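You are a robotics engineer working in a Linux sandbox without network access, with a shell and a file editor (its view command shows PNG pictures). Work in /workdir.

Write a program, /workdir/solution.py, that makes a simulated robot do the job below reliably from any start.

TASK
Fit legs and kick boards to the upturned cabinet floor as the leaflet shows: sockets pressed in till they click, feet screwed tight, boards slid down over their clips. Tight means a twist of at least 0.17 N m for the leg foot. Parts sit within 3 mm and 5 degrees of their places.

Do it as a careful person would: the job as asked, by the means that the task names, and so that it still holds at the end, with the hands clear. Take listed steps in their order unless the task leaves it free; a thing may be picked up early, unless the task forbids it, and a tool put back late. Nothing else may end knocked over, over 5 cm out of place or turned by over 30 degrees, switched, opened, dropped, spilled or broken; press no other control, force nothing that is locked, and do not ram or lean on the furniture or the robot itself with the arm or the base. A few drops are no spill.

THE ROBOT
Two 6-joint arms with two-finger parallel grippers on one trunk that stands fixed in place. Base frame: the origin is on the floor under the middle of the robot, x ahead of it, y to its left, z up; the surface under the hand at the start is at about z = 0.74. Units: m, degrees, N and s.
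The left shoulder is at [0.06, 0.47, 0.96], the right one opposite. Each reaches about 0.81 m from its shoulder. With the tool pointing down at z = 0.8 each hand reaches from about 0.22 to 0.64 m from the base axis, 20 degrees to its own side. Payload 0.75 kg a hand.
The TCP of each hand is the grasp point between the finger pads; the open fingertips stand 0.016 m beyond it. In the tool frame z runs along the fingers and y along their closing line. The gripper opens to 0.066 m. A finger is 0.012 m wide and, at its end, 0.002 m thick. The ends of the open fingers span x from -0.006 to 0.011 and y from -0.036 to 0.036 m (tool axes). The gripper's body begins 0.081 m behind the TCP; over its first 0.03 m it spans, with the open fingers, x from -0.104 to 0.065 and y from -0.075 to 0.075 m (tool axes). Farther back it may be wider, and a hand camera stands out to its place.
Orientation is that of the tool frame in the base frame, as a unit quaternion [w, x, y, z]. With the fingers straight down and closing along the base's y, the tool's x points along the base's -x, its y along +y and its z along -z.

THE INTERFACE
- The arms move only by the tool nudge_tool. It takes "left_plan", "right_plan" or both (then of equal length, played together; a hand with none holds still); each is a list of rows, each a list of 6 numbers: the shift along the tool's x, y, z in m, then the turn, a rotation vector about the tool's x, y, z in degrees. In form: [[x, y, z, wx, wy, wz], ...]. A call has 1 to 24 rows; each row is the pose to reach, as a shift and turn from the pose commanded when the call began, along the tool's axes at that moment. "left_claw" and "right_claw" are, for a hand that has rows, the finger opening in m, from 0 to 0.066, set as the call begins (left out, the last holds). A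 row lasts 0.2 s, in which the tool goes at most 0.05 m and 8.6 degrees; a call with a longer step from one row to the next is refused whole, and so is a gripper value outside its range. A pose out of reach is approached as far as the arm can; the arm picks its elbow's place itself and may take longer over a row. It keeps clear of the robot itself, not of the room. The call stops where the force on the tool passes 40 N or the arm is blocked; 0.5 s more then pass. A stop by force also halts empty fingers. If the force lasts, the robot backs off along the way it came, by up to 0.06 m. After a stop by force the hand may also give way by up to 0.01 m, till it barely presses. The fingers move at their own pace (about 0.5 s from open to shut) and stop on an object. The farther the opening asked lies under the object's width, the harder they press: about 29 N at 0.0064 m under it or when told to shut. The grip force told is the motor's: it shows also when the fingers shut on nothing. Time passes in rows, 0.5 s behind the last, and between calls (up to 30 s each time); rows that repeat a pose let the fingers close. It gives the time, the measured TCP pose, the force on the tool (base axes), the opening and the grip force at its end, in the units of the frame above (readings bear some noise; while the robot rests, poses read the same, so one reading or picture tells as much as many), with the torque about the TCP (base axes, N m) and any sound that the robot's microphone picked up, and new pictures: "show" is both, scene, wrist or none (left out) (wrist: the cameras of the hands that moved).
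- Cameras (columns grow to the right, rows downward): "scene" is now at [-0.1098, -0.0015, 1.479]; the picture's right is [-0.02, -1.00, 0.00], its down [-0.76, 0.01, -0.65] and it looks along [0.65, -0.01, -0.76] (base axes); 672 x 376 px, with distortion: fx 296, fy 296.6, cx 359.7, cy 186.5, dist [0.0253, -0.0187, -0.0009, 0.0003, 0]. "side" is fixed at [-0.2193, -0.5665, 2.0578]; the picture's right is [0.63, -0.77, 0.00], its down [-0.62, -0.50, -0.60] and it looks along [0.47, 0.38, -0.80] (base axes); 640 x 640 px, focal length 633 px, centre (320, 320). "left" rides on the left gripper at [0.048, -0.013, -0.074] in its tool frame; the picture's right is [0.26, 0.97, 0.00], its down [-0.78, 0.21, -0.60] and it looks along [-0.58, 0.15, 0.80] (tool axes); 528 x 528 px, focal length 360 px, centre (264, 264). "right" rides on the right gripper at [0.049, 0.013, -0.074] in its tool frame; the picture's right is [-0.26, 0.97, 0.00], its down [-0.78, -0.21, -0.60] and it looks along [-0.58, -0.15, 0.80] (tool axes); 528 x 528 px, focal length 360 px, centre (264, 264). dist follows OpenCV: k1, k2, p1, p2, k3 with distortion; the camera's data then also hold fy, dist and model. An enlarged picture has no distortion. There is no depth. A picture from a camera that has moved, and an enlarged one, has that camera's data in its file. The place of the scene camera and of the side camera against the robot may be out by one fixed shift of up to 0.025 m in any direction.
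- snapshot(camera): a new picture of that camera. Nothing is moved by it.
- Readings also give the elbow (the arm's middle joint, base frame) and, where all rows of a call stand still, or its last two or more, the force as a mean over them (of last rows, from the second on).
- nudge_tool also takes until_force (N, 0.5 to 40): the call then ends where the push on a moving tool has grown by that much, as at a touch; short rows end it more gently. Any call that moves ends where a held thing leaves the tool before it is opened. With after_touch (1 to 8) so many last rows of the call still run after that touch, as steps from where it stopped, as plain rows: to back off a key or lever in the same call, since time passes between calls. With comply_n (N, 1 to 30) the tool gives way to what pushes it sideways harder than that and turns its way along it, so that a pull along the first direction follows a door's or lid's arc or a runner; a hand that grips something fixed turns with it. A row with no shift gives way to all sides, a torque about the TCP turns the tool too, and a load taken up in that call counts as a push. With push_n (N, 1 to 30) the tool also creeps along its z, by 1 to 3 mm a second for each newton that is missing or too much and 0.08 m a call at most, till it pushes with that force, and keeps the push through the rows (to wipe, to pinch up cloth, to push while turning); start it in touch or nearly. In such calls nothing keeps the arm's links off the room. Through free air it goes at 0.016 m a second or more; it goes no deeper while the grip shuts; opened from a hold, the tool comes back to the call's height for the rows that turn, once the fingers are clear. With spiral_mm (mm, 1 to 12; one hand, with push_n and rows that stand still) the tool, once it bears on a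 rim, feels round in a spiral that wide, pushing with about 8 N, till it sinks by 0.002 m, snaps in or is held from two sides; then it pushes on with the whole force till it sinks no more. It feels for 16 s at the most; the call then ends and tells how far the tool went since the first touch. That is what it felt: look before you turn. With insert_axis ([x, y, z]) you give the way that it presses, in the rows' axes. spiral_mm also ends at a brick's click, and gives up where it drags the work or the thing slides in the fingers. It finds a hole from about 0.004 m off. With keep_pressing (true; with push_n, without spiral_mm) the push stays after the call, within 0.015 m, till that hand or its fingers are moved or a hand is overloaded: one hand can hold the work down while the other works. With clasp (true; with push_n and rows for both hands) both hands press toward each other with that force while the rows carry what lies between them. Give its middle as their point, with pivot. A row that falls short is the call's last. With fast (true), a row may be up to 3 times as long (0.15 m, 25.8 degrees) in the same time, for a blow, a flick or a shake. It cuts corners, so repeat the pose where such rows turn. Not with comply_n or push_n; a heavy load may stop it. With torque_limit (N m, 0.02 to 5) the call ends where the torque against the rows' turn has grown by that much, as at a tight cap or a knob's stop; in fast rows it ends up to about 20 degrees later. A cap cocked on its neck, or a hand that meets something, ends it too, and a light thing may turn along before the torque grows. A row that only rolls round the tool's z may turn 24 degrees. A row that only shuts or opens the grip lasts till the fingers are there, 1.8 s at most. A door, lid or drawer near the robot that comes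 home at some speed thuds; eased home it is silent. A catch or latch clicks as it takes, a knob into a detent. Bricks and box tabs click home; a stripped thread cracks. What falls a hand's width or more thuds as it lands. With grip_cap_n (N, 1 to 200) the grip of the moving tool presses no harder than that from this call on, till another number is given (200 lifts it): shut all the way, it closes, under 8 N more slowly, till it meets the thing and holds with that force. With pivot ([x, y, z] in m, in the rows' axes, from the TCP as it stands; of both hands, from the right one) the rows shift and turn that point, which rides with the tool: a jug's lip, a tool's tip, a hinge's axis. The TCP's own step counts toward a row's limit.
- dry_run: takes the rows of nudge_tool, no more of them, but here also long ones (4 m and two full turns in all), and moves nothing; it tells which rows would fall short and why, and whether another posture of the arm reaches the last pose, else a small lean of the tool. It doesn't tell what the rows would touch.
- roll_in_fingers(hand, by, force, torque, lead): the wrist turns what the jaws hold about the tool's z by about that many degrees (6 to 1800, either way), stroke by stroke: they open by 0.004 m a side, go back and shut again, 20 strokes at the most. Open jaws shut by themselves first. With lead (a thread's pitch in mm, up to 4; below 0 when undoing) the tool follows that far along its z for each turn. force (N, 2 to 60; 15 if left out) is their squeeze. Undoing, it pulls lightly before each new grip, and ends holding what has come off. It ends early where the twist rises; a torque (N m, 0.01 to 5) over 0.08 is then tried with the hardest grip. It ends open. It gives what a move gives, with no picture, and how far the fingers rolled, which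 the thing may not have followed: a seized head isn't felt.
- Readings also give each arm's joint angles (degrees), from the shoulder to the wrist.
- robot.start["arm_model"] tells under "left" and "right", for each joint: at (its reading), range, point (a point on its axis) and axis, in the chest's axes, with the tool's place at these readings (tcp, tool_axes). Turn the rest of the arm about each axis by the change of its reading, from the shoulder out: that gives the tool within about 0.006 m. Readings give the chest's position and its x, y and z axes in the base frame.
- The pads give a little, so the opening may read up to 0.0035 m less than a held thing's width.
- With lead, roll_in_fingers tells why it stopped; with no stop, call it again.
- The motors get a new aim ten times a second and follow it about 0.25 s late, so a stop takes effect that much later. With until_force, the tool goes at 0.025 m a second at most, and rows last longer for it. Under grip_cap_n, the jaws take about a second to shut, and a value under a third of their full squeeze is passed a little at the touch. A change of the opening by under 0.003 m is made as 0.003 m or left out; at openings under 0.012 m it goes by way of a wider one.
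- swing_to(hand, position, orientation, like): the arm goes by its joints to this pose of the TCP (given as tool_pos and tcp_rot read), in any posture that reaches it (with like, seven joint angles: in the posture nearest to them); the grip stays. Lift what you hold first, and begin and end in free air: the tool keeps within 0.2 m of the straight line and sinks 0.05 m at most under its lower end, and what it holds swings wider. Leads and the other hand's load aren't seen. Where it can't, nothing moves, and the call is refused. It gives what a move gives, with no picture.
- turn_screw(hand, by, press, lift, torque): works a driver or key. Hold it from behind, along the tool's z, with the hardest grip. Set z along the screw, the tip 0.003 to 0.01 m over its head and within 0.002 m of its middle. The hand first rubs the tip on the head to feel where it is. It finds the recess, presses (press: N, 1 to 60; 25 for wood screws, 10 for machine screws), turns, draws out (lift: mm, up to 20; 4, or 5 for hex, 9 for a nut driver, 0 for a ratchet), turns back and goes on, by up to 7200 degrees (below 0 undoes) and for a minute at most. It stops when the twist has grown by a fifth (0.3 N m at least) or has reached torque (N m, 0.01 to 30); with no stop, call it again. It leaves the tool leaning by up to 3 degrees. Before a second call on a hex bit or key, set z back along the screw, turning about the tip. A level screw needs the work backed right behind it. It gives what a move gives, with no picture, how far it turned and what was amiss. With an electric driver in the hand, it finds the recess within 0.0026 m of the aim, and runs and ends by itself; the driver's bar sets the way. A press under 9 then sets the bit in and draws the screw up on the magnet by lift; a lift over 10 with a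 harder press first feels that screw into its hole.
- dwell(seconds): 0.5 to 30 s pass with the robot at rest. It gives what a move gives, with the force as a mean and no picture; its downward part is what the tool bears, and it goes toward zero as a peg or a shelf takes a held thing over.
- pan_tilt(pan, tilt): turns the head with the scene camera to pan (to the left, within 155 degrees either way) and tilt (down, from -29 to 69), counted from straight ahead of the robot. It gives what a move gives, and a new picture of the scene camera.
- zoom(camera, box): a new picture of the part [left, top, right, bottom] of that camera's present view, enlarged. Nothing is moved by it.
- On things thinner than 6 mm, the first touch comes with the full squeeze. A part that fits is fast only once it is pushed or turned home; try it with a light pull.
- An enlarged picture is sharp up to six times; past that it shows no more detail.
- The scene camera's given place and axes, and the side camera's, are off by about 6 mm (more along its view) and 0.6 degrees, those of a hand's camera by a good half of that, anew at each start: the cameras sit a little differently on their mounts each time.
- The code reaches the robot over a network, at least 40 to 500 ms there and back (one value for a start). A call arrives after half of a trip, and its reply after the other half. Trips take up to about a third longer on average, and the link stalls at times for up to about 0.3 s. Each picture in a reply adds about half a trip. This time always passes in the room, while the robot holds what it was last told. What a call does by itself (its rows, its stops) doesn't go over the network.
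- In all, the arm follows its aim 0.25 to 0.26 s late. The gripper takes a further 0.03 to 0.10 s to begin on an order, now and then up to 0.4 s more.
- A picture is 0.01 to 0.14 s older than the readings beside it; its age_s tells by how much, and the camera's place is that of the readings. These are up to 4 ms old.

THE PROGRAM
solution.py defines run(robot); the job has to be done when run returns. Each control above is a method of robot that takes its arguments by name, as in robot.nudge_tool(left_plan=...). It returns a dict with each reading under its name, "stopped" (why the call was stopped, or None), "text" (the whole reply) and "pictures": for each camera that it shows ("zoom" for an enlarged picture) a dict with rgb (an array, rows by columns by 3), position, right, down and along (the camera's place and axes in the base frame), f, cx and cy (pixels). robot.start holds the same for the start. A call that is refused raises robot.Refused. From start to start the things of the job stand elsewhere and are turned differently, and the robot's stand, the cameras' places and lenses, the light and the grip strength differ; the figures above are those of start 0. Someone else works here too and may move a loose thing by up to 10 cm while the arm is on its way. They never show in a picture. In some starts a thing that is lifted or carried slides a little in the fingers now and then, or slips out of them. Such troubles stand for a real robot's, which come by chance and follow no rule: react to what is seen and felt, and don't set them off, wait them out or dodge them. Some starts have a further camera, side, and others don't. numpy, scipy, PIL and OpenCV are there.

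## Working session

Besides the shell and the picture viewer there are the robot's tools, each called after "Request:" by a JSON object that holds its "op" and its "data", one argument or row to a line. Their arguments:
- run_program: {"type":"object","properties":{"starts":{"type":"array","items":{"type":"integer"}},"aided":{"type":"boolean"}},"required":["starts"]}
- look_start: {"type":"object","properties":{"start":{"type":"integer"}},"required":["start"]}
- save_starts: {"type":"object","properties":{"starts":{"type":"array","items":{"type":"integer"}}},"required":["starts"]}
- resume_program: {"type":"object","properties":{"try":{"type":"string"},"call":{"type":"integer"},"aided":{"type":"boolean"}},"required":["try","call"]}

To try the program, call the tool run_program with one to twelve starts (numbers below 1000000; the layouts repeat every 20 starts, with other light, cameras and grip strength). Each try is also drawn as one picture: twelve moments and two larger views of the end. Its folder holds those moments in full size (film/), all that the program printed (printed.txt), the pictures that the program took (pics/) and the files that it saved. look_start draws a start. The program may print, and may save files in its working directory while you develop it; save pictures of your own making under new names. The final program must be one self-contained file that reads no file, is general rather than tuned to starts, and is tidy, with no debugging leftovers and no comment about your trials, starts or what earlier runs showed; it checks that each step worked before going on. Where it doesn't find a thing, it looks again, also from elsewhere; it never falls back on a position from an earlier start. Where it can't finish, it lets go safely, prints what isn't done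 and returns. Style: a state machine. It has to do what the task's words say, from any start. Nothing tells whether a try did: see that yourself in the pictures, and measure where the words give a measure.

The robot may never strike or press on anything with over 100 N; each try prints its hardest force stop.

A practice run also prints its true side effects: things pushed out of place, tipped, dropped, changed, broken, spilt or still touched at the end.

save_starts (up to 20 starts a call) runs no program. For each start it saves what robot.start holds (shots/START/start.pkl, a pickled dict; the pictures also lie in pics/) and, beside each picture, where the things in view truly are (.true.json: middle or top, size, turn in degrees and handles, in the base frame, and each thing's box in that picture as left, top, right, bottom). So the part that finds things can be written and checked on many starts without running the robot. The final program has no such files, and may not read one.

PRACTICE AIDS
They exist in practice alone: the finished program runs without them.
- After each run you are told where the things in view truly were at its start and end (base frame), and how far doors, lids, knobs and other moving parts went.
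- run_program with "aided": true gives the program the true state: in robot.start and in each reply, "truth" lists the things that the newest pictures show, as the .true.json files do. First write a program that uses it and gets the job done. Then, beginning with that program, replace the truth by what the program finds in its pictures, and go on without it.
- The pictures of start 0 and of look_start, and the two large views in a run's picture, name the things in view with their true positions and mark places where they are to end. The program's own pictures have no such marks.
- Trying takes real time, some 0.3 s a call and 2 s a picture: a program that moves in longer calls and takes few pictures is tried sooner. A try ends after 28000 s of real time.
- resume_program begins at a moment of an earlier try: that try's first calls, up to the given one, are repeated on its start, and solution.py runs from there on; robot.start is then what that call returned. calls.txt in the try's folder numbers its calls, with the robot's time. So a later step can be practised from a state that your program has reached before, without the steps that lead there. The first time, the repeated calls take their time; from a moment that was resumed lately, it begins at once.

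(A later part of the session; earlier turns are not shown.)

```bash
cd /workdir && cat src/p7_plan.py
```

```text
# ---------------------------------------------------------------- planning

PAD = np.array([2.5, 0.0, 8.0]) * MM
HOVER = 0.05
NEVER = 1e3
HOPELESS = 100.0
SKEWS = (-12, 12, -22, 22, -32, 32)
REGRIP = 4.0
SWEEP_STEP = 5
X, Y = np.eye(3)[:2]

# Where a kind can be pinched: point and width in millimetres, the closing line's turn from y, and extra cost.
# Only the pinches that cost less than 1 are good enough for fitting.
PINCHES = {
    SOCKETS: [((0, 0, 30.5), 40.6, 0, 0), ((11, 0, 32), 40.6, 0, 1.2), ((-11, 0, 32), 40.6, 0, 1.2), ((0, 0, 13.5), 53.4, 0, 2)],
    POSTS: [((0, 0, 58), 29.4, 0, 0), ((0, 0, 70), 29.4, 0, 0.5), ((0, 0, 40), 29.4, 0, 1), ((0, 0, 18), 29.4, 0, 1.2),
            ((6, 0, 73), 29.4, 0, 1.5), ((-6, 0, 73), 29.4, 0, 1.5)],
    CLIPS: [((0, 0, 10.5), 37.4, 0, 0), ((8, 0, 10.5), 53.3, 90, 0.7), ((11, 0, 9), 37.4, 0, 1.2), ((-11, 0, 9), 37.4, 0, 1.2)],
    FEET: [((0, 0, 32), 48.2, 0, 0), ((0, 0, 12), 20, 0, 2)],
    TRIMS: [((3.3, 9.6, 85), 27.8, 90, 0), ((9.6, 3.3, 85), 27.8, 0, 0), ((3.3, 9.6, 60), 27.8, 90, 1), ((9.6, 3.3, 60), 27.8, 0, 1),
            ((0, 18.8, 90), 21.2, 90, 6), ((18.8, 0, 90), 21.2, 0, 6), ((3.3, 3.3, 55), 39.3, 45, 5)],
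    **{kind: [((0, -8, 70), 16, 0, 0), ((0, -8, 78), 16, 0, 0.4), ((-20, -8, 71), 16, 0, 0.3), ((20, -8, 71), 16, 0, 0.3),
              ((0, -8, 20), 16, 0, 2)] + [((rail, y, z), 26.8, 90, 3) for y in (7.5, 9) for z in (45, 60)]
       for kind, rail in zip(BOARDS, (LONG_RAILS[0], SHORT_RAILS[1]))}}

# Where the shut fingertips push a part down, in millimetres.
CROWNS = {SOCKETS: (17.7, 0, 40), POSTS: (12, 12, 80), CLIPS: (27, 0, 11), TRIMS: (-1.5, -1.5, 90)}
FINGERTIP = np.array([2.5, 0.0, 16.0]) * MM

# The trim goes on leaning, so that the tips of its inner walls are lowest.
TRIM_TIPS = np.array([13.9, 13.9, 0.0]) * MM
TRIM_LEAN = 20


def skin(corners, spacing):
    """Points spread over a convex solid's surface."""
    shares = np.random.default_rng(0).dirichlet([0.4] * 3, 300)
    points = np.concatenate([corners, *(shares @ corners[face] for face in ConvexHull(corners).simplices)])
    return points[np.unique(points // spacing, axis=0, return_index=True)[1]]


@functools.cache
def hand_skin(sign):
    """Points on a shut hand, and the way each moves as it opens."""
    parts = [(skin(corners, spacing * MM), side) for side in (-1, 1) for corners, spacing in zip(finger(side, 0), (6, 15))]
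    parts += [(skin(corners, 19 * MM), 0) for corners in hand_body(sign)]
    return np.concatenate([points for points, _ in parts]), np.concatenate([np.full(len(points), side) for points, side in parts])


def hand_points(sign, tools, openings):
    points, sides = hand_skin(sign)
    points = points + np.multiply.outer(np.multiply.outer(np.broadcast_to(openings, len(tools)), sides / 2), Y)
    return apply(tools, points)


def tilt_of(tools):
    return np.arccos(np.clip(-tools[..., 2, 2], -1, 1)) / DEG


def backed(tools, distance):
    """Tool poses drawn back, half upward and half along the fingers."""
    out = np.array(tools)
    out[..., :3, 3] += distance * unit(UP - tools[..., :3, 2])
    return out


def leaning(trim, inward, depth, lean=TRIM_LEAN):
    """A trim's pose, leant toward the legs about its tips; these are moved by millimetres across each board and down."""
    tips = TRIM_TIPS + np.array([inward, inward, -depth]) * MM
    return trim @ pose(tips) @ step_pose(np.r_[0, 0, 0, unit(Y - X) * lean * DEG]) @ pose(-TRIM_TIPS)


@functools.cache
def grips_of(kind):
    """The tool's poses in a part's frame, with the width and the cost of each grip."""
    both_ways = not any(np.allclose(twin, turn("z", 180)) for twin in kind.twins)
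    rows = [(pose(np.array(point) * MM) @ turn("z", line + flip) @ turn("y", angle) @ TOOL_DOWN @ pose(-PAD), width * MM, cost)
            for point, width, line, cost in PINCHES[kind] for flip in (0, 180)[:1 + both_ways]
            for angle in np.r_[-70:71:5, 80:281:10]]
    tools, widths, costs = map(np.array, zip(*rows))
    gaps = np.array([kind.shape.distance(points) for points in hand_points(1, tools, widths + 2 * MM)])
    free = (gaps > np.where(hand_skin(1)[1], 0, 5 * MM)).all(1)
    free[free] = [fingers(width + 4 * MM).distance(apply(inverse(tool), kind.shape.points)).min() > 1.2 * MM
                  for tool, width in zip(tools[free], widths[free])]
    return tools[free], widths[free], costs[free]


def vagueness(arm, kind, grip, width):
    """How far a part may lie off along its x in this grip, for all that the hand's camera shows of it."""
    trace = Trace(arm.view_from(grip, width), kind.shape, np.eye(4), MM)
    if len(trace.index) < 6:
        return np.inf
    rates = np.array([trace.misses(step_pose(1e-5 * step)) for step in np.eye(6)]) / 1e-5
    return np.sqrt(np.linalg.inv(rates @ rates.T + np.eye(6))[0, 0])


def opening_for(width):
    return np.minimum(width + 14 * MM, OPEN)


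def strain(arm, tools):
    """How awkward these tool poses are for an arm."""
    joints, wrist_ahead = arm.solve(tools) / DEG, tools[..., 0, 3] - HAND_LENGTH * tools[..., 0, 2]
    near_limits = np.stack([(joints[..., 1] - 58) / 7, (40 - joints[..., 2]) / 13, (joints[..., 2] - 140) / 10,
                            (abs(joints[..., 3]) - 100) / 50, (24 - joints[..., 4]) / 10, (joints[..., 4] - 108) / 10,
                            (abs(joints[..., 5]) - 145) / 20, (0.18 - wrist_ahead) / 0.03])
    cost = (np.maximum(near_limits, 0) ** 2).sum(0) + (tilt_of(tools) / 45) ** 2 + (joints[..., 5] / 250) ** 2
    return np.nan_to_num(cost, nan=NEVER)


def clearance(world, points, ignore=(), mates=(), most=20 * MM):
    """For each set of points (sets, points, 3), its least distance from the bench and the things on it."""
    gaps = np.minimum(points[..., 2].min(1) - BENCH_Z + 5 * MM, most)
    things = [(thing, thing.corners) for thing in world.things if thing not in ignore]
    for tall in (False, True):
        group = [(thing, corners) for thing, corners in things if (thing.kind is CARDS) == tall]
        owners, which = np.nonzero(points[..., 2] < max([corners[:, 2].max() for _, corners in group], default=0) + most)
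        low = points[owners, which]
        for thing, corners in group:
            near = np.flatnonzero(abs(low[:, 1] - thing.middle[1]) < np.ptp(corners[:, 1]) / 2 + 2 * most)
            near = near[((low[near] > corners.min(0) - most) & (low[near] < corners.max(0) + most)).all(1)]
            np.minimum.at(gaps, owners[near], thing.distance(low[near]) + 6 * MM * (thing in mates))
    return gaps


def arm_clearance(world, arm, tools, openings, ignore=(), mates=(), most=20 * MM):
    """The same for a hand and its forearm."""
    gaps = []
    for k in range(0, len(tools), 1000):
        some = tools[k:k + 1000]
        links = chain(arm.shoulder, np.nan_to_num(arm.solve(some)))[1]
        forearm = links[:, 3:4] + (links[:, 2:3] - links[:, 3:4]) * np.linspace(0, 0.7, 12)[:, None] - 0.04 * UP
        hand = hand_points(arm.sign, some, np.broadcast_to(openings, len(tools))[k:k + 1000])
        hand[:, hand_skin(arm.sign)[1] == 0, 2] -= 5 * MM
        gaps.append(clearance(world, np.concatenate([hand, forearm], 1), ignore, mates, most))
    return np.concatenate(gaps or [[]])


def reach_costs(world, arm, stations, openings, ignore=(), mates=()):
    """The cost of working at the first of these tool poses and passing through the others."""
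    costs = strain(arm, stations[0])
    openings = np.broadcast_to(openings, costs.shape)
    for tools in stations[1:]:
        fine = costs < NEVER
        costs[fine] = np.maximum(costs[fine], strain(arm, tools[fine]))
    gaps = np.full(len(costs), 20 * MM)
    for tools in stations:
        fine = (costs < NEVER) & (gaps > 2 * MM)
        gaps[fine] = np.minimum(gaps[fine], arm_clearance(world, arm, tools[fine], openings[fine], ignore, mates))
    return np.where(gaps > 2 * MM, costs + (np.maximum(11 * MM - gaps, 0) / (4.5 * MM)) ** 2, NEVER)


def around(point, tilts, angles, tip):
    """Tool poses that bring a point of the tool to a point, leaning and turned by these angles."""
    return np.array([pose(point) @ turn("z", angle) @ turn("y", tilt) @ TOOL_DOWN @ pose(-tip) for tilt in tilts for angle in angles])


def wheel_of(frame):
    return apply(frame, 32 * MM * UP[None])[0]


def free_turn(world, arm, tools, foot):
    """For each pose in a sequence, through how many of the next ones the open hand can go on."""
    fine = reach_costs(world, arm, [tools, raised(tools, -foot.seat.short)], OPEN, [foot]) - (tilt_of(tools) / 45) ** 2 < 2.2
    fine[1:] &= abs(np.diff(np.nan_to_num(arm.solve(tools)), axis=0)).max(1) < 25 * DEG
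    stops = np.r_[np.flatnonzero(~fine), len(tools)]
    return stops[np.searchsorted(stops, np.arange(len(tools)))] - np.arange(len(tools))


def best_sweep(world, arms, foot):
    """The arm with the longest clockwise sweep about a foot's wheel, and the sweep's poses about the origin."""
    wheel, options = pose(wheel_of(world.home(foot.seat)) + foot.seat.short * UP), []
    for arm, tilt in itertools.product(arms, range(-60, 61, 5)):
        tools = around((0, 0, 0), [tilt], np.arange(360, -360, -SWEEP_STEP), PAD - 3 * MM * UP)
        runs = free_turn(world, arm, wheel @ tools, foot)
        options.append((runs.max() * (1 - abs(tilt) / 150), arm, tools[runs.argmax():][:runs.max()]))
    _, arm, sweep = max(options, key=lambda option: option[0])
    if len(sweep) < 4:
        raise Trouble("no hand can turn the foot")
    return arm, sweep


def best_push(world, arms, thing):
    """The arm and the tool's pose that best set the shut fingertips on top of a part."""
    crown = apply(thing.frame, np.array([CROWNS[thing.kind]]) * MM)[0]
    tools = around(crown, range(-60, 61, 10), range(0, 360, 15), FINGERTIP)
    stations = [tools, raised(tools, world.home(thing.seat)[2, 3] - thing.frame[2, 3]), raised(tools, 0.03)]
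    mates = [other for other in world.things if other.seat]
    costs = np.array([reach_costs(world, arm, stations, 0, [thing], mates) for arm in arms])
    if costs.min() >= NEVER:
        raise Trouble(f"no hand can push the {thing.kind.name} down")
    which, where = np.unravel_index(costs.argmin(), costs.shape)
    return arms[which], tools[where]


def best_lookout(world, arms, thing):
    """The arm and the posture that best hold the open hand's camera over a thing."""
    tools = around(np.r_[thing.middle[:2], thing.corners[:, 2].max() + 0.03], range(-50, 51, 10), range(0, 360, 30), FINGERTIP)
    costs = np.array([reach_costs(world, arm, [tools], OPEN) for arm in arms])
    if costs.min() >= NEVER:
        raise Trouble(f"no hand can look at the {thing.kind.name}")
    which, where = np.unravel_index(costs.argmin(), costs.shape)
    return arms[which], arms[which].solve(tools[where])


@dataclass
class Pick:
    """A way to take a thing up: the tool's pose in the thing's frame before the fingers shut, and after."""
    cost: float
    thing: Thing
    arm: Arm
    approach: np.ndarray
    grip: np.ndarray
    index: int
    width: float
    opening: float


class Routes:
    """The cheapest ways to bring parts of one kind to a seat, if need be by setting them down in between."""

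    def __init__(self, world, arms, seat):
        self.world, self.arms, self.seat, self.kind = world, arms, seat, seat.kind
        self.grips, self.widths, self.extra = grips_of(self.kind)
        self.twins = np.array(self.kind.twins)
        self.spots = self.onward = None

    def values(self):
        """For each arm and grip, the cost of the rest of the way."""
        values, exact = np.full((len(self.arms), len(self.grips)), NEVER), self.extra < 1
        for row, arm in zip(values, self.arms):
            row[exact] = self.fitting_costs(arm, self.grips[exact], self.widths[exact], self.world.loose(self.kind)).min(0)
        return values

    def fitting_costs(self, arm, grips, widths, ignore):
        """For each twin of the seat and each grip, the cost of fitting the part."""
        world, home = self.world, self.world.home(self.seat)
        tools = (home @ self.twins[:, None] @ grips).reshape(-1, 4, 4)
        low = raised(tools, self.seat.short)
        stations = [low, raised(tools, self.seat.depth + 0.015), raised(low, 0.015), raised(low, 0.035)]
        if self.kind is TRIMS:
            stations.append(leaning(raised(home, self.seat.depth), 6, -12) @ inverse(home) @ tools)
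        mates = [thing for thing in world.touching(Thing(self.kind, home)) if thing.seat] + [world.panel]
        costs = reach_costs(world, arm, stations, np.tile(widths + 8 * MM, len(self.twins)), ignore, mates)
        costs = 1.5 * costs + world.mishaps(arm, low)
        for k in np.flatnonzero(costs < NEVER) if self.kind in BOARDS else ():
            costs[k] += min(vagueness(arm, self.kind, grips[k], widths[k]) / (0.6 * MM), 3) ** 2
        costs += (np.maximum(tilt_of(tools @ arm.mount) - 70, 0) / (1 if self.kind is POSTS else 15)) ** 2
        return np.where(tilt_of(tools) < 68, np.minimum(costs, NEVER), NEVER).reshape(len(self.twins), -1)

    def table_costs(self, arm, frames, grips, openings, ignore, mates=(), thorough=True):
        """For parts that rest in these poses, the cost of each twin of each grip."""
        if len(frames) > 1 and len(frames) * len(self.twins) * len(grips) > 40000:
            return np.concatenate([self.table_costs(arm, half, grips, openings, ignore, mates, thorough)
                                   for half in np.array_split(frames, 2)])
        tools = frames[:, None, None] @ self.twins[:, None] @ grips
        costs, steep = np.full(tools.shape[:3], NEVER), tilt_of(tools) < 76
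        tools, openings = tools[steep], np.broadcast_to(openings, steep.shape)[steep]
        stations = [tools] + [backed(tools, 0.3 * HOVER), backed(tools, HOVER), raised(tools, 0.03)] * thorough
        costs[steep] = reach_costs(self.world, arm, stations, openings, ignore, [self.world.panel, *mates])
        costs[steep] += self.world.mishaps(arm, tools)
        return costs

    def free_spots(self, rests, ignore, use_floor, count=36):
        """Poses in which a part can be set down with room around it, and with the bench behind it as the head sees it."""
        world = self.world
        ticks = [np.arange(low + 0.03, high - 0.03, 0.012) for low, high in (world.bench * [1, 0.88]).T]
        places = np.stack(np.meshgrid(*ticks, [BENCH_Z]), -1).reshape(-1, 3)
        places = places[world.panel.covers(places, -0.028) & use_floor | ~world.panel.covers(places, 0.03)]
        places += UP * world.support(self.kind, places)[:, None]
        room = np.minimum.reduce([thing.distance(places + 0.01 * UP) for thing in world.things[1:] if thing not in ignore])
        merit = np.minimum(room, 0.08) - 0.2 * np.linalg.norm(places[:, :2] - (0.32, 0), axis=1)
        merit[(room < 0.032) | (places[:, 0] > 0.62)] = -np.inf
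        spots = []
        while count and merit.max() > -np.inf:
            place, count = places[merit.argmax()], count - 1
            merit[np.linalg.norm(places - place, axis=1) < 0.05] = -np.inf
            spots += [pose(place) @ turn("z", angle) @ rest for rest in rests
                      for angle in np.arange(0, self.kind.span(rest) - 8, 15)]
        spots = np.reshape(spots, (-1, 4, 4))
        points = apply(spots, self.kind.skin)
        sound = ((points[..., :2] > world.bench[0]) & (points[..., :2] < world.bench[1])).all((1, 2))
        sound &= world.panel.covers(points).all(1) | ~world.panel.covers(points, 8 * MM).any(1)
        points[..., 2] += 0.015
        return spots[sound & (clearance(world, points, (*ignore, world.panel)) > 0.014)]

    def add_detours(self, things, use_floor=True):
        """Work out, backward from the seat, what it costs to go on from each free spot."""
        rests = self.kind.rests[:1] if self.kind.upright(things[0].frame) else self.kind.rests
        ignore = things if len(things) == 1 else ()
        self.spots = self.free_spots(rests, ignore, use_floor)
        usual = np.flatnonzero((self.extra < 1) | (len(rests) > 1))
        costs = np.array([self.table_costs(arm, self.spots, self.grips[usual], opening_for(self.widths[usual]), ignore,
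                                           thorough=False).min(1) for arm in self.arms]) + self.extra[usual]
        for _ in range(3):
            self.onward = np.minimum(REGRIP + (0.5 * costs + self.values[:, None, usual]).min((0, 2)), NEVER / 5)
            self.values[:, usual] = np.minimum(self.values[:, usual], (0.5 * costs + self.onward[:, None]).min(1, initial=NEVER))

    def set_down(self, arm, grip, width, thing):
        """The cost of going on by way of a free spot, and the part's pose there."""
        if self.spots is None:
            self.add_detours([thing])
        costs = self.table_costs(arm, self.spots, grip[None], min(width + 10 * MM, OPEN), [thing])[..., 0]
        costs = 0.5 * costs + self.onward[:, None]
        if not costs.size or costs.min() > NEVER / 2:
            return NEVER, None
        spot, twin = np.unravel_index(costs.argmin(), costs.shape)
        return costs.min(), self.spots[spot] @ self.twins[twin]

    def picks(self, things, skews=(0,)):
        """The ways to take these things up; a skewed grip lets the part turn in the closing fingers."""
        for thing, skew, arm in itertools.product(things, skews, self.arms):
            frame = spun(thing.frame, thing.middle, turn("z", skew))
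            widths = self.widths * (1 + 0.7 * abs(np.sin(skew * DEG)))
            mates = [other for other in self.world.touching(thing) if other.seat]
            for openings, tight in ((opening_for(widths), 0), (np.minimum(widths + 8 * MM, OPEN), 1)):
                costs = self.table_costs(arm, frame[None], self.grips, openings, [thing], mates)[0]
                for k in np.flatnonzero((costs.min(0) < NEVER) & (openings - widths > 6 * MM)):
                    grip = self.twins[costs[:, k].argmin()] @ self.grips[k]
                    cost = costs[:, k].min() + self.extra[k] + tight + (skew / 13) ** 2
                    yield Pick(cost, thing, arm, inverse(thing.frame) @ frame @ grip, grip, k, self.widths[k], openings[k])

    def ease(self, thing):
        return min((pick.cost for pick in self.picks([thing])), default=NEVER)

    def best_shift(self, thing):
        """The narrowest pick of a fitted part, with the fingers clear of its other walls."""
        def rank(pick):
            room = fingers(pick.opening).distance(apply(inverse(pick.grip), self.kind.shape.points)).min()
            return pick.width, pick.opening, pick.cost + 2 * max(3.3 - room / MM, 0)

        return min(self.picks([thing]), key=rank)

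    def best_pick(self, things):
        """The first move of the cheapest way for any of these things, with the whole way's cost."""
        picks = list(self.picks(things))
        ways = [(pick.cost + self.values[self.arms.index(pick.arm), pick.index], pick) for pick in picks]
        cost, best = min(ways, key=lambda way: way[0], default=(NEVER, None))
        for upright in (True, False):
            group = [thing for thing in things if self.kind.upright(thing.frame) == upright]
            if group and cost > (REGRIP + 3 if upright or len(group) == len(things) else HOPELESS):
                self.add_detours(group)
                cost, best = self.best_detour([pick for pick in picks if pick.thing in group], cost, best)
                if cost > 2 * REGRIP + 3:
                    cost, best = self.best_detour(self.picks(group, SKEWS), cost, best)
        return cost, best

    def best_detour(self, picks, cost=NEVER, best=None):
        """The cheapest of these picks by way of a free spot, if it beats the best so far."""
        for pick in sorted(picks, key=lambda pick: pick.cost)[:60]:
            if pick.cost + self.onward.min(initial=NEVER) < cost:
                whole = pick.cost + self.set_down(pick.arm, pick.grip, pick.width, pick.thing)[0]
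                if whole < cost:
                    cost, best = whole, pick
        return cost, best
```

```bash
cd /workdir && sed -n 1,330p src/p6_things.py
```

```text
# ---------------------------------------------------------------- things

def resting(shape, down):
    """A shape's pose when it lies at the origin on the face that looks this way."""
    planes = ConvexHull(shape.corners).equations
    plane = planes[(planes[:, :3] @ down).argmax()]
    frame = pose(rotation=Rotation.align_vectors(-UP, plane[:3])[0].as_matrix())
    return shift(*-(frame[:2, :3] @ shape.middle), -plane[3]) @ frame


@dataclass(eq=False)
class Kind:
    """A sort of thing: its tint is a span of brightness and one of warmth, both against the bench's."""
    name: str
    shape: Shape
    count: int
    tint: tuple
    downs: tuple = ()
    twins: tuple = (np.eye(4),)
    metal: bool = False
    rails: tuple = ()

    def __post_init__(self):
        shape = self.shape
        self.rests = [resting(shape, down) for down in ((0, 0, -1), *self.downs)]
        points = np.random.default_rng(0).uniform(shape.low, shape.high, (3000, 3))
        self.filling = points[shape.distance(points) < -0.8 * MM][:90]
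        self.plain = self.filling[(abs(self.filling[:, :1] / MM - self.rails) > 19).all(1)]
        self.skin = shape.points[::max(1, len(shape.points) // 200)]
        self.hull = ConvexHull(shape.corners).equations

    def span(self, rest):
        """The turn in degrees after which a part that rests in this way looks the same again."""
        return 360 / len([twin for twin in self.twins if np.allclose(twin[:3, :3] @ rest[2, :3], rest[2, :3])])

    def upright(self, frame):
        return any((frame @ twin)[2, 2] > 0.95 for twin in self.twins)

    def alike(self, frame, other, distance, degrees):
        """Whether two poses are within this distance and turn, for all that the part's symmetry shows."""
        apart = np.linalg.norm((frame - other)[:3] @ np.r_[self.shape.middle, 1])
        turned_by = max(((frame @ twin)[:3, :3] * other[:3, :3]).sum() for twin in self.twins)
        return apart < distance and turned_by > 1 + 2 * np.cos(degrees * DEG)

    def marks(self, frame):
        """Points of a thing in this pose that show its tint; bright metal shows it on top only."""
        points = apply(frame, self.plain)
        if self.metal:
            rates = self.hull[:, :3] @ frame[2, :3]
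            roof = self.hull[rates > 0.01]
            points[:, 2] -= ((self.plain @ roof[:, :3].T + roof[:, 3]) / rates[rates > 0.01]).max(1)
        return points


def turns(count):
    return tuple(turn("z", 360 * k / count) for k in range(count))


def flipped(shape, axis):
    return pose(UP * shape.high[2]) @ step_pose(np.r_[0, 0, 0, np.pi * unit(np.array(axis, float))])


def by_bore(frame, view, others=()):
    """A post's pose, turned end for end unless its bore shows where the pose has it."""
    eye = apply(inverse(frame), view.eye[None])[0]
    top = eye[2] > POST.middle[2]
    end = POST.high[2] * top * UP
    rim, bore = (apply(frame, end + radius * MM * SPOKES) for radius in (13, 9.6))
    seen = view.clear(rim, others) & view.clear(bore, others)
    if unit(eye - end)[2] * (1 if top else -1) < 0.25 or seen.sum() < 8:
        return frame
    outer, inner = (view.sample(view.shades, view.pixels(ring[seen])).mean(1) for ring in (rim, bore))
    return frame if (np.median(abs(outer - inner)) > 0.15) == top else frame @ flipped(POST, (1, 0, 0))


WOOD, WALNUT = (-0.6, 0.7, 0.09, 0.5), (-1.7, -0.3, 0.1, 0.52)
BOARD_DOWNS = (0, -1, 0), (0, 1, 0), (0, 0, 1)
SOCKETS = Kind("socket", SOCKET, 4, (-4, -0.65, -0.5, -0.02), ((1, 0, 0.26), (0, 0, 1)), turns(4))
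POSTS = Kind("post", POST, 4, (-1.5, -0.2, -0.45, -0.08), ((1, 0, 0), (0, 0, 1)), turns(4))
CLIPS = Kind("clip", CLIP, 4, (-1.6, 0.5, 0.55, 3), ((0, 1, 0), (-1, 0, 0)), (np.eye(4), flipped(CLIP, (1, 0, 0))))
FEET = Kind("foot", FOOT, 4, (-4, 1, -0.5, -0.09), ((1, 0, -0.54), (0, 0, 1)), turns(16))
LONG_BOARDS = Kind("long board", LONG_BOARD, 1, WALNUT, BOARD_DOWNS, rails=LONG_RAILS)
SHORT_BOARDS = Kind("short board", SHORT_BOARD, 1, WALNUT, BOARD_DOWNS, rails=SHORT_RAILS)
TRIMS = Kind("corner trim", TRIM, 1, (-0.8, 0.3, -0.45, -0.11), ((-1, 0, 0), (1, 0, 0), (1, 1, 0)),
             (np.eye(4), flipped(TRIM, (1, 1, 0))), metal=True)
STRIPS = Kind("strip", STRIP, 1, WOOD, (), turns(2))
RACKS = Kind("rack", RACK, 1, WOOD, (), turns(2))
PANELS = Kind("floor", PANEL, 1, WOOD)
CARDS = Kind("leaflet", CARD, 1, WOOD)
BOARDS = LONG_BOARDS, SHORT_BOARDS
PARTS = *BOARDS, POSTS, FEET, SOCKETS, CLIPS, TRIMS
POCKET = 8 * MM
MOST_TRIES = 8
BENCH = np.array([[-0.232, -0.67], [0.42, 0.67]])


@dataclass(eq=False)
class Thing:
    """A thing on the bench.

    One that has a seat is fast once it is found pressed or screwed home. Its misfit is the share
    of the tolerance by which it stands off, and it is askew if it is to be shifted within its play.
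    The twist is its turn in the seat as a hand's camera saw it.
    """
    kind: Kind
    frame: np.ndarray
    seat: object = None
    score: float = 1.0
    faint: bool = False
    fast: bool = False
    askew: bool = False
    misfit: float = 0.0
    twist: float = 0.0
    tries: int = 0
    origin: np.ndarray = None

    @property
    def middle(self):
        return apply(self.frame, self.kind.shape.middle[None])[0]

    @property
    def corners(self):
        return apply(self.frame, self.kind.shape.corners)

    def loosen(self):
        self.seat, self.fast, self.askew, self.misfit, self.origin = None, False, False, 0.0, self.frame

    def distance(self, points):
        return self.kind.shape.distance(apply(inverse(self.frame), points))

    def covers(self, points, margin=0.0):
        """Whether points lie over this thing's base."""
        local, shape = apply(inverse(self.frame), points)[..., :2], self.kind.shape
        return ((local > shape.low[:2] - margin) & (local < shape.high[:2] + margin)).all(-1)


def screens(things, around=None, margin=1.5 * MM):
    """These things as what may hide another; with a thing given, only its neighbours."""
    return [(thing.kind.shape, thing.frame, margin) for thing in things if around is None or thing is not around
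            and np.linalg.norm(thing.middle - around.middle) < thing.kind.shape.radius + around.kind.shape.radius + 0.1]


class Finder:
    """Finds things in one view by their tints and their edges."""

    def __init__(self, view, world):
        self.view, self.world, self.tints = view, world, {}
        self.shrink = max(1, round(1.2 * MM * view.focal / (view.eye[2] - BENCH_Z)))
        ticks = [np.arange(*span, 4 * MM) for span in world.bench.T]
        self.grid = np.stack(np.meshgrid(*ticks, [BENCH_Z]), -1).reshape(-1, 3)
        self.grid = self.grid[view.shows(view.pixels(self.grid))]
        small = cv2.resize(view.shades, None, fx=1 / self.shrink, fy=1 / self.shrink, interpolation=cv2.INTER_AREA)
        pixels = (np.moveaxis(np.indices(small.shape[:2])[::-1], 0, -1) + 0.5) * self.shrink - 0.5
        ground = view.on_level(pixels, BENCH_Z)[..., :2]
        self.unseen = ((ground < world.bench[0]) | (ground > world.bench[1])).any(-1).astype(np.uint8)
        self.unseen[[0, -1]] = self.unseen[:, [0, -1]] = 1
        for hulls, frame, margin in view.screens:
            self.paint(self.unseen, hulls, frame, 2 * margin)
        small = small - self.bench_shade(small)
        self.brightness, self.warmth = small.mean(2), small[..., 0] - small[..., 2]

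    def bench_shade(self, small):
        """The bench's own colour at each pixel, as a smooth surface."""
        y, x = np.indices(small.shape[:2]) / max(small.shape) - 0.5
        terms = np.dstack([x ** i * y ** j for i in range(4) for j in range(4 - i)]).astype(np.float32)
        bare = self.grid[self.sample(self.hidden(self.world.things), self.grid) == 0][::5]
        if len(bare) < 100:
            return np.median(small, (0, 1))
        known, shades = self.sample(terms, bare), self.sample(small, bare)
        level = np.median(shades, 0)
        misses = shades - level
        for width in (0.3, 0.15, 0.1, 0.07):
            weighted = known.T * np.exp(-(misses.mean(1) / width) ** 2 - (misses.std(1) / 0.04) ** 2)
            factors = np.linalg.solve(weighted @ known + 0.02 * np.eye(known.shape[1]), weighted @ (shades - level))
            misses = shades - level - known @ factors
        return level + terms @ factors

    def pixels(self, points):
        return (self.view.pixels(points) + 0.5) / self.shrink - 0.5

    def sample(self, image, points):
        x, y = np.moveaxis(np.clip(self.pixels(points).round(), 0, np.array(image.shape[1::-1]) - 1).astype(int), -1, 0)
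        return image[y, x]

    def paint(self, mask, hulls, frame, margin):
        for cloud in hulls.clouds:
            cloud = apply(frame, cloud)
            depth = ((cloud - self.view.eye) @ self.view.frame[:3, 2]).clip(0.02)
            outline = cv2.convexHull(self.pixels(cloud).clip(-5000, 5000).round().astype(np.int32))
            cv2.fillConvexPoly(mask, outline, 1)
            cv2.polylines(mask, [outline], True, 1, 1 + int(2 * margin * self.view.focal / depth.mean() / self.shrink))

    def hidden(self, things):
        """The pixels that are off the bench, or taken up by the hand or by these things."""
        mask = self.unseen.copy()
        for thing in things:
            self.paint(mask, thing.kind.shape, thing.frame, 1.5 * MM)
        return mask

    def tinted(self, tint):
        """For each pixel, from 1 where it has this tint to -1."""
        if tint not in self.tints:
            margins = [(self.brightness - tint[0]) / 0.1, (tint[1] - self.brightness) / 0.1,
                       (self.warmth - tint[2]) / 0.04, (tint[3] - self.warmth) / 0.04]
            self.tints[tint] = np.clip(np.minimum.reduce(margins), -1, 1)
        return self.tints[tint]

    def evidence(self, kind, upright, but=None):
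        """The kind's tint; where a known thing shows, nothing counts against it, nor for it if they look alike.

        The leaflet has all tints, and only an upright part stands out against it.
        """
        things = self.world.all(CARDS, *PARTS) if kind in PARTS else self.world.things
        things = [thing for thing in things if thing is not but]
        alike = [thing for thing in things if max(thing.kind.tint[2], kind.tint[2]) < min(thing.kind.tint[3], kind.tint[3])
                 or thing.kind is CARDS and not upright]
        tint = self.tinted(kind.tint)
        return np.where(self.hidden(things), 0.7 * np.maximum(tint, 0) * (1 - self.hidden(alike)), tint)

    def guesses(self, kind, rest, evidence, count):
        """The likeliest rough poses of a kind that rests in this way."""
        shape = kind.shape
        places = self.grid + UP * self.world.support(kind, self.grid)[:, None]
        near = cv2.dilate(cv2.blur(evidence, (3, 3)), np.ones((17, 17), np.uint8))
        places = places[self.sample(near, places + UP * kind.marks(rest)[:, 2].mean()) > 0.3]
        places = places[~self.world.behind_card(places, -10 * MM)]
        reach = np.linalg.norm(apply(rest, shape.corners)[:, :2], axis=1).max()
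        span = kind.span(rest)
        angles = np.linspace(0, span, round(span * DEG * reach / (6 * MM)), endpoint=False)
        cells = np.unique((places[:, :2] // 0.12) @ [1, 100], return_inverse=True)[1]
        fills, groups = [], []
        for k, angle in enumerate(angles):
            points = kind.marks(turn("z", angle) @ rest)
            fill = self.sample(evidence, places[:, None] + points[:10]).mean(1)
            fill[fill > -0.1] = self.sample(evidence, places[fill > -0.1, None] + points[10:]).mean(1)
            fills.append(fill)
            groups += [(fill[cells == cell].max(), k, cell) for cell in np.unique(cells[fill > 0.1])]
        rows = []
        for best, k, cell in sorted(groups)[-200:]:
            chosen = (cells == cell) & (fills[k] > max(0.1, best - 0.45))
            centre = places[chosen].mean(0)
            guess = Thing(kind, pose(centre) @ turn("z", angles[k]) @ rest)
            others = screens(self.world.all(*PARTS), guess)
            edges = edge_scores(self.view, shape, guess.frame, places[chosen] - centre, 3 * MM, others)
            rows += list(np.c_[edges * (1 + fills[k][chosen]), np.full(len(edges), angles[k]), places[chosen]])
        rows = np.reshape(rows, (-1, 5))
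        while count and len(rows):
            _, angle, *place = rows[rows[:, 0].argmax()]
            yield pose(place) @ turn("z", angle) @ rest, 2 * MM / reach / DEG
            alike = abs((rows[:, 1] - angle + span / 2) % span - span / 2) < 50
            rows, count = rows[~alike | (np.linalg.norm(rows[:, 2:] - place, axis=1) > 0.016)], count - 1

    def rate(self, thing, evidence=None):
        """Score how well a thing shows at its place; give how much of it is in sight, and the edges it explains."""
        shape, others = thing.kind.shape, screens(self.world.things, thing)
        trace = Trace(self.view, shape, thing.frame, 1.5 * MM, others)
        thing.score = 0.0
        if len(trace.index) < 12:
            return 0.0, 0.0
        weights, trust = trace.pull(thing.frame, 0.5 * MM)[1], trace.trust
        evidence = self.evidence(thing.kind, thing.kind.upright(thing.frame), thing) if evidence is None else evidence
        votes = self.sample(evidence, thing.kind.marks(thing.frame))
        tint = np.clip(0.4 + votes.sum() / (abs(votes).sum() + 12), 0, 1)
        thing.score = tint * np.average(weights, weights=trust) * min(1.0, 0.5 + trace.sight)
        return trace.sight, (tint * weights - 0.3) @ trust * shape.spacing

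    def refine(self, thing, radius, angles=(0,)):
        """The pose near a thing's own in which it shows best."""
        shape, others = thing.kind.shape, screens(self.world.things, thing)
        frame = search_shape(shape, thing.frame, self.view, radius, angles, others, 1.5 * MM)
        return fit_shape(shape, frame, self.view, blurs=(1.5, 0.8, 0.5), others=others)[0]

    def candidates(self, kind, lying):
        evidence = {upright: self.evidence(kind, upright).astype(np.float32) for upright in (True, False)}
        count = 4 + self.world.missing(kind) * (4 if kind in (CLIPS, TRIMS) else 1)
        upright = [kind.rests[0]] + [shift(z=POCKET) @ kind.rests[0]] * (kind in BOARDS)
        guesses = [guess for rest in upright + kind.rests[1:] * lying
                   for guess in self.guesses(kind, rest, evidence[kind.upright(rest)], count)]
        found = []
        for frame, angle in guesses + [(frame, 1) for frame in self.world.niches(kind)]:
            thing = Thing(kind, frame)
            thing.frame = self.refine(thing, 6.1 * MM, (-angle, 0, angle))
            found.append((self.rate(thing, evidence[kind.upright(frame)])[1] * (1.15 if frame[2, 2] > 0.9 else 1), thing))
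        if lying and self.world.failures and guesses and max(found, key=lambda one: one[0])[1].score < 0.7:
            propped = self.propped(kind, [frame for frame, _ in guesses], evidence[False])
            found += [(0.92 * self.rate(thing, evidence[False])[1], thing) for thing in propped]
        return found

    def propped(self, kind, frames, evidence):
        """Parts at any slant, bred from these poses over a few generations to suit the picture."""
        shape, world, view = kind.shape, self.world, self.view
        for spread, coarse, kept in ((40, 4, 24), (20, 3, 16), (10, 2.2, 10), (5, 1.5, 6)):
            rated, shifts = [], disc(5 * coarse * MM, coarse * MM)
            for number, frame in zip(range(30 * kept), itertools.cycle(frames)):
                guess, spin = Thing(kind, frame), world.random.normal(0, spread * DEG * world.random.random(), 3)
                guess.frame = spun(frame, guess.middle, step_pose(np.r_[0, 0, 0, spin * (number >= len(frames))]))
                fills = self.sample(evidence, shifts[:, None] + apply(guess.frame, kind.plain)).mean(1)
                scores = edge_scores(view, shape, guess.frame, shifts, coarse * MM) * (1 + fills) ** 2
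                area = cv2.contourArea(cv2.convexHull(view.pixels(guess.corners).astype(np.float32)))
                rated.append((scores.max() * area ** 0.5, pose(shifts[scores.argmax()]) @ guess.frame))
            best = []
            for _, frame in sorted(rated, key=lambda one: -one[0]):
                if len(best) < kept and not any(kind.alike(frame, other, 3 * coarse * MM, 0.7 * spread) for other in best):
                    best.append(frame)
            frames = [landed for frame in best for landed in world.landings(kind, frame, view.eye)[:2]] or best
        centre, shifts = kind.filling.mean(0), disc(shape.radius / 4 + 5 * MM, 1.5 * MM)
        for frame, flip in itertools.product(best, (np.eye(4), *(turn(axis, 180) for axis in "xyz"))):
            others = screens(world.all(*PARTS), Thing(kind, frame))
            frame = frame @ spun(np.eye(4), centre, flip)
            frame = locate(shape, view, [frame], shifts, FREE, others, blurs=(2, 1.5, 1, 0.7))[0]
            things = [Thing(kind, fit_shape(shape, landed, view, (0, 1, 3, 4, 5), (1.5, 0.8, 0.5), others)[0])
                      for landed in world.landings(kind, frame, view.eye)]
            yield from filter(world.steady, things)

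    def add(self, kinds, least, lying=False):
        """Put the best suited things of these kinds into the world, up to their numbers."""
        found = [one for kind in kinds if self.world.missing(kind) for one in self.candidates(kind, lying)]
        for _, thing in sorted(found, key=lambda one: -one[0]):
            if self.world.missing(thing.kind) and not self.world.overlaps(thing):
                self.rate(thing)
                if thing.score > least + 0.2 * self.world.refuted(thing):
                    thing.faint = thing.kind in PARTS and thing.score < 0.5
                    self.world.things.append(thing)

    def review(self):
        """Drop the loose things that no longer show where they were; whether there were any."""
        gone = []
        for thing in self.world.loose(*PARTS, STRIPS, RACKS):
            frame, before = thing.frame, thing.score
            thing.frame = self.refine(thing, 4.6 * MM)
```

```bash
cd /workdir && sed -n 330,580p src/p6_things.py
```

```text
            thing.frame = self.refine(thing, 4.6 * MM)
            if self.rate(thing)[0] > 0.35 and thing.score < min(0.3, 0.5 * before):
                gone.append(thing)
            thing.frame, thing.score = frame, max(thing.score, 0.8 * before)
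        self.world.things = [thing for thing in self.world.things if thing not in gone]
        return bool(gone)

    def judge(self, thing):
        """Measure a fitted board or trim, less strictly after each try; a board may turn out to be beside its seat.

        The trim is too slender to show its turn from afar.
        """
        seat, home, middle = thing.seat, self.world.home(thing.seat), pose(thing.kind.shape.middle)
        if thing.kind is TRIMS:
            thing.frame = locate(TRIM, self.view, turned(TRIM, home, [thing.twist / DEG]), disc(5 * MM, 0.6 * MM), (0, 1),
                                 screens(self.world.things, thing, 0), 6, blurs=(1, 0.6, 0.4, 0.3))[0]
        else:
            thing.frame = self.refine(thing, 0.04)
        x, y, *_, angle = pose_step(inverse(home @ middle) @ thing.frame @ middle)
        thing.misfit = max(np.hypot(x, y) / (3 * MM), abs(angle) / (5 * DEG))
        allowed = np.interp(thing.tries, (1, MOST_TRIES), (0.62 if thing.kind is TRIMS else 0.76, 0.9))
        cramped = bool(self.world.empty(STEPS[-1])) and seat.away * x < 0.8 * MM
        thing.askew = thing.tries < MOST_TRIES and (cramped or thing.misfit > allowed)
        if thing.kind in BOARDS and thing.misfit > 2:
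            thing.loosen()

    def add_card(self):
        shifts = disc(0.16, 3 * MM)
        shifts = shifts[abs(shifts[:, 0]) < 0.05]
        frames = [self.world.floor @ shift(0.265, 0, BENCH_Z - FLOOR_Z) @ turn("z", angle) @ turn("y", 25)
                  for angle in range(-15, 16)]
        scores = np.array([edge_scores(self.view, CARD, frame, shifts, 3 * MM) for frame in frames])
        which, where = np.unravel_index(scores.argmax(), scores.shape)
        self.world.things.append(Thing(CARDS, pose(shifts[where]) @ frames[which]))

    def complete(self):
        """Look for all that is missing: first for what shows clearly, then for the rest."""
        if self.world.missing(CARDS):
            self.add_card()
        self.add((STRIPS,), 0.06)
        self.add(BOARDS, 0.35, lying=True)
        self.add((RACKS,), 0.15)
        for least, lying in ((0.58, False), (0.45, True), (0.33, True)):
            self.add(PARTS, least, lying)
        self.add((STRIPS, RACKS), 0.15)

    def find_floor(self):
        """Follow the cabinet floor, which is loose, to where it now lies."""
        world = self.world
        others = screens(world.things, world.panel)
        for radius, angles, step in ((0.012, range(-2, 3), 1.2 * MM), (0.12, range(-30, 31), 3 * MM)):
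            frame = search_shape(PANEL, world.floor, self.view, radius, angles, others, step)
            frame, share = fit_shape(PANEL, frame, self.view, blurs=(3, 1.5, 0.8, 0.5, 0.3), others=others)
            if share > 0.5:
                return world.move_floor(frame)
        raise Trouble("the cabinet floor was not made out")


@dataclass(eq=False)
class Seat:
    """A part's place in the floor's frame, what guides it, how deep it goes, and how far short it is let go.

    For a board, away is the sense along its length that leads from the corner.
    """
    kind: Kind
    frame: np.ndarray
    guides: tuple
    depth: float
    short: float = 0.0
    away: int = 0

    def aside(self, lengthwise, outward):
        """A board's shift by so many millimetres away from the corner and from the legs."""
        return shift(self.away * lengthwise * MM, -abs(self.away) * outward * MM)

    @property
    def ease(self):
        """The shift within its play that leaves room between the trim and the boards' ends."""
        return shift(-0.5 * MM, -0.5 * MM) if self.kind is TRIMS else self.aside(1.6, 0.3)


def on_leg(kind, leg, guide, bottom, depth, angle=0, short=0):
    return Seat(kind, pose(LEGS[leg] + bottom * MM * UP) @ turn("z", angle), (guide,), depth * MM, short * MM)


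# The leaflet's steps. Legs are numbered front left, front right, back right, back left.
STEPS = (
    [on_leg(SOCKETS, leg, PANELS, -11, 11) for leg in (3, 2, 0, 1)],
    [on_leg(POSTS, leg, SOCKETS, 5, 24) for leg in (3, 2, 0, 1)],
    [on_leg(CLIPS, leg, POSTS, 29, 56, 180) for leg in (0, 1)],
    [on_leg(CLIPS, 2, POSTS, 29, 56, -90), on_leg(CLIPS, 1, POSTS, 43, 42, -90)],
    [on_leg(FEET, leg, POSTS, 63.7, 21.2, short=12) for leg in (3, 2, 0, 1)],
    [Seat(LONG_BOARDS, shift(-100.8 * MM, 15 * MM) @ turn("z", -90), (CLIPS,), 43 * MM, away=-1)],
    [Seat(SHORT_BOARDS, shift(7.5 * MM, -120.8 * MM), (CLIPS,), 57 * MM, away=1)],
    [Seat(TRIMS, shift(-108.8 * MM, -128.8 * MM), BOARDS, 90 * MM, 16.5 * MM)])
SEATS = [seat for step in STEPS for seat in step]


class World:
    """What is known to be on the bench, and what went wrong so far."""

    def __init__(self, floor):
        self.panel = Thing(PANELS, floor)
        self.things, self.bench = [self.panel], BENCH + floor[:2, 3]
        self.failures, self.phantoms, self.random = [], [], np.random.default_rng(0)

    @property
    def floor(self):
        return self.panel.frame

    def home(self, seat):
        return self.floor @ seat.frame

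    def berth(self, seat):
        """Where a part stands when it is let go in a seat."""
        return raised(self.home(seat), seat.short)

    def guides(self, seat):
        """The things along which a part slides into a seat, the lowest first."""
        near = self.touching(Thing(seat.kind, self.home(seat)))
        return sorted((thing for thing in near if thing.kind in seat.guides and (thing.seat or thing.kind is PANELS)),
                      key=lambda thing: round(thing.frame[2, 3], 3))

    def mouth(self, seat, guide):
        """The point at which a part enters a guide."""
        points, top = apply(self.home(seat), seat.kind.shape.points), guide.corners[:, 2].max()
        near = points[guide.distance(points) < 3 * MM]
        return np.r_[(near.min(0) + near.max(0))[:2] / 2, top]

    def all(self, *kinds):
        return [thing for thing in self.things if thing.kind in kinds]

    def loose(self, *kinds):
        return [thing for thing in self.all(*kinds) if not thing.seat]

    def unfinished(self):
        return [thing for thing in self.things if thing.seat and (thing.askew or not thing.fast)]

    def missing(self, kind):
        return kind.count - len(self.all(kind))

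    def empty(self, seats):
        filled = [thing.seat for thing in self.things]
        return [seat for seat in seats if seat not in filled]

    def open_seats(self):
        """The seats still to be filled in the first step that is not done."""
        return next(filter(None, map(self.empty, STEPS)), [])

    def niches(self, kind):
        """Poses inside other things in which one of this kind may stand."""
        if kind is RACKS:
            return [raised(board.frame @ shift(x * MM, y * MM), BENCH_Z - board.frame[2, 3]) for board in self.loose(*BOARDS)
                    if board.kind.upright(board.frame) for x in range(-30, 31, 10) for y in (-46, 30)]
        return [frame for seat in self.open_seats() if seat.kind is kind for frame in (self.home(seat), self.berth(seat))]

    def adopt(self):
        """Count the loose parts that stand in an open seat as put there."""
        for thing, seat in itertools.product(self.loose(*PARTS), self.open_seats()):
            if thing.kind is seat.kind and not thing.seat and self.empty([seat]):
                for frame, twin in itertools.product((self.home(seat), self.berth(seat)), thing.kind.twins):
                    if (np.array(gap(thing.frame @ twin, frame)) < (4 * MM, 12 * DEG)).all():
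                        thing.seat, thing.frame = seat, frame

    def touching(self, thing):
        points = apply(thing.frame, thing.kind.shape.points)
        return [other for other in self.things if other is not thing and other.distance(points).min() < 3 * MM]

    def dismiss(self, thing):
        self.things.remove(thing)
        self.phantoms.append(thing)

    def refuted(self, thing):
        """How often a closer look found no such thing at this place."""
        return sum(other.kind is thing.kind and np.linalg.norm(other.middle - thing.middle) < 0.012 for other in self.phantoms)

    def mishaps(self, arm, tools):
        """The extra cost of tool poses that are like those in which something went wrong."""
        costs = np.zeros(len(tools))
        for failed in (tool for other, tool in self.failures if other is arm):
            near = np.linalg.norm(tools[:, :2, 3] - failed[:2, 3], axis=1) < 0.035
            costs += 2.0 * near * ((tools[:, :3, :3] * failed[:3, :3]).sum((1, 2)) > 2.9)
        return costs

    def move_floor(self, frame):
        for thing in self.things:
            if thing is not self.panel and (thing.seat or self.on_floor(thing)):
                thing.frame = frame @ inverse(self.floor) @ thing.frame
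        self.panel.frame = frame

    def brink(self, points):
        """How near points are to the bench's edge: 0 at a hand's width from it, and 1 on it."""
        inside = np.minimum(points[..., :2] - self.bench[0], self.bench[1] - points[..., :2]).min(-1)
        return np.maximum(1 - inside / 0.1, 0) ** 2

    def on_floor(self, thing):
        return self.panel.covers(thing.middle[None])[0]

    def support(self, kind, points):
        """How far above the bench a thing of this kind stands at these points."""
        heights = np.zeros(len(points))
        for holder, kinds, height in ((PANELS, PARTS, FLOOR_Z - BENCH_Z), (STRIPS, (FEET,), POCKET)):
            for thing in self.all(holder) if kind in kinds else ():
                heights[thing.covers(points)] = height
        return heights

    def gaps(self, thing, points):
        """How far a thing's points are from the bench and from its neighbours."""
        return np.minimum.reduce([points[..., 2] - BENCH_Z] + [shape.distance(apply(inverse(frame), points))
                                                               for shape, frame, _ in screens(self.things, thing)])

    def landings(self, kind, frame, eye):
        """The poses along the line of sight in which a part at this slant bears on the bench or on a thing."""
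        thing = Thing(kind, frame)
        ray = (thing.middle - eye) / (thing.middle - eye)[2]
        rises = BENCH_Z - thing.corners[:, 2].min() + np.arange(0, 0.12, 2 * MM)
        free = self.gaps(thing, apply(frame, kind.skin) + rises[:, None, None] * ray).min(1) > -2 * MM
        return [pose(rise * ray) @ frame for rise in rises[free & ~np.r_[False, free[:-1]]]]

    def steady(self, thing):
        """Whether a thing's middle lies between the points at which it bears."""
        points = apply(thing.frame, thing.kind.shape.points)
        bearing = points[self.gaps(thing, points) < 7 * MM] - thing.middle
        return (bearing @ SPOKES.T).max(0, initial=-1).min() > -5 * MM

    def behind_card(self, points, margin):
        local = apply(inverse(self.all(CARDS)[0].frame), points)
        return (local[:, 0] > margin) & (abs(local[:, 1]) < CARD.high[1])

    def overlaps(self, thing):
        if thing.kind in PARTS and self.behind_card(thing.corners, 3 * MM).any():
            return True
        points = apply(thing.frame, thing.kind.filling)
        rivals = self.all(*PARTS) if thing.kind in PARTS else self.things
        return any((other.distance(points) < (-MM if other.seat else 3 * MM)).mean() > (0.5 if other.seat else 0.08)
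                   for other in rivals if other is not thing)

    def without(self, things):
        world = copy.copy(self)
        world.things = [thing for thing in self.things if thing not in things]
        return world

    def foreseen(self, kind):
        """This world with all that is fitted before the last part of a kind, and that part's seat."""
        seat = [seat for seat in SEATS if seat.kind is kind][-1]
        later = self.without(())
        later.things += [Thing(other.kind, self.home(other), other) for other in self.empty(SEATS[:SEATS.index(seat)])]
        return later, seat
```

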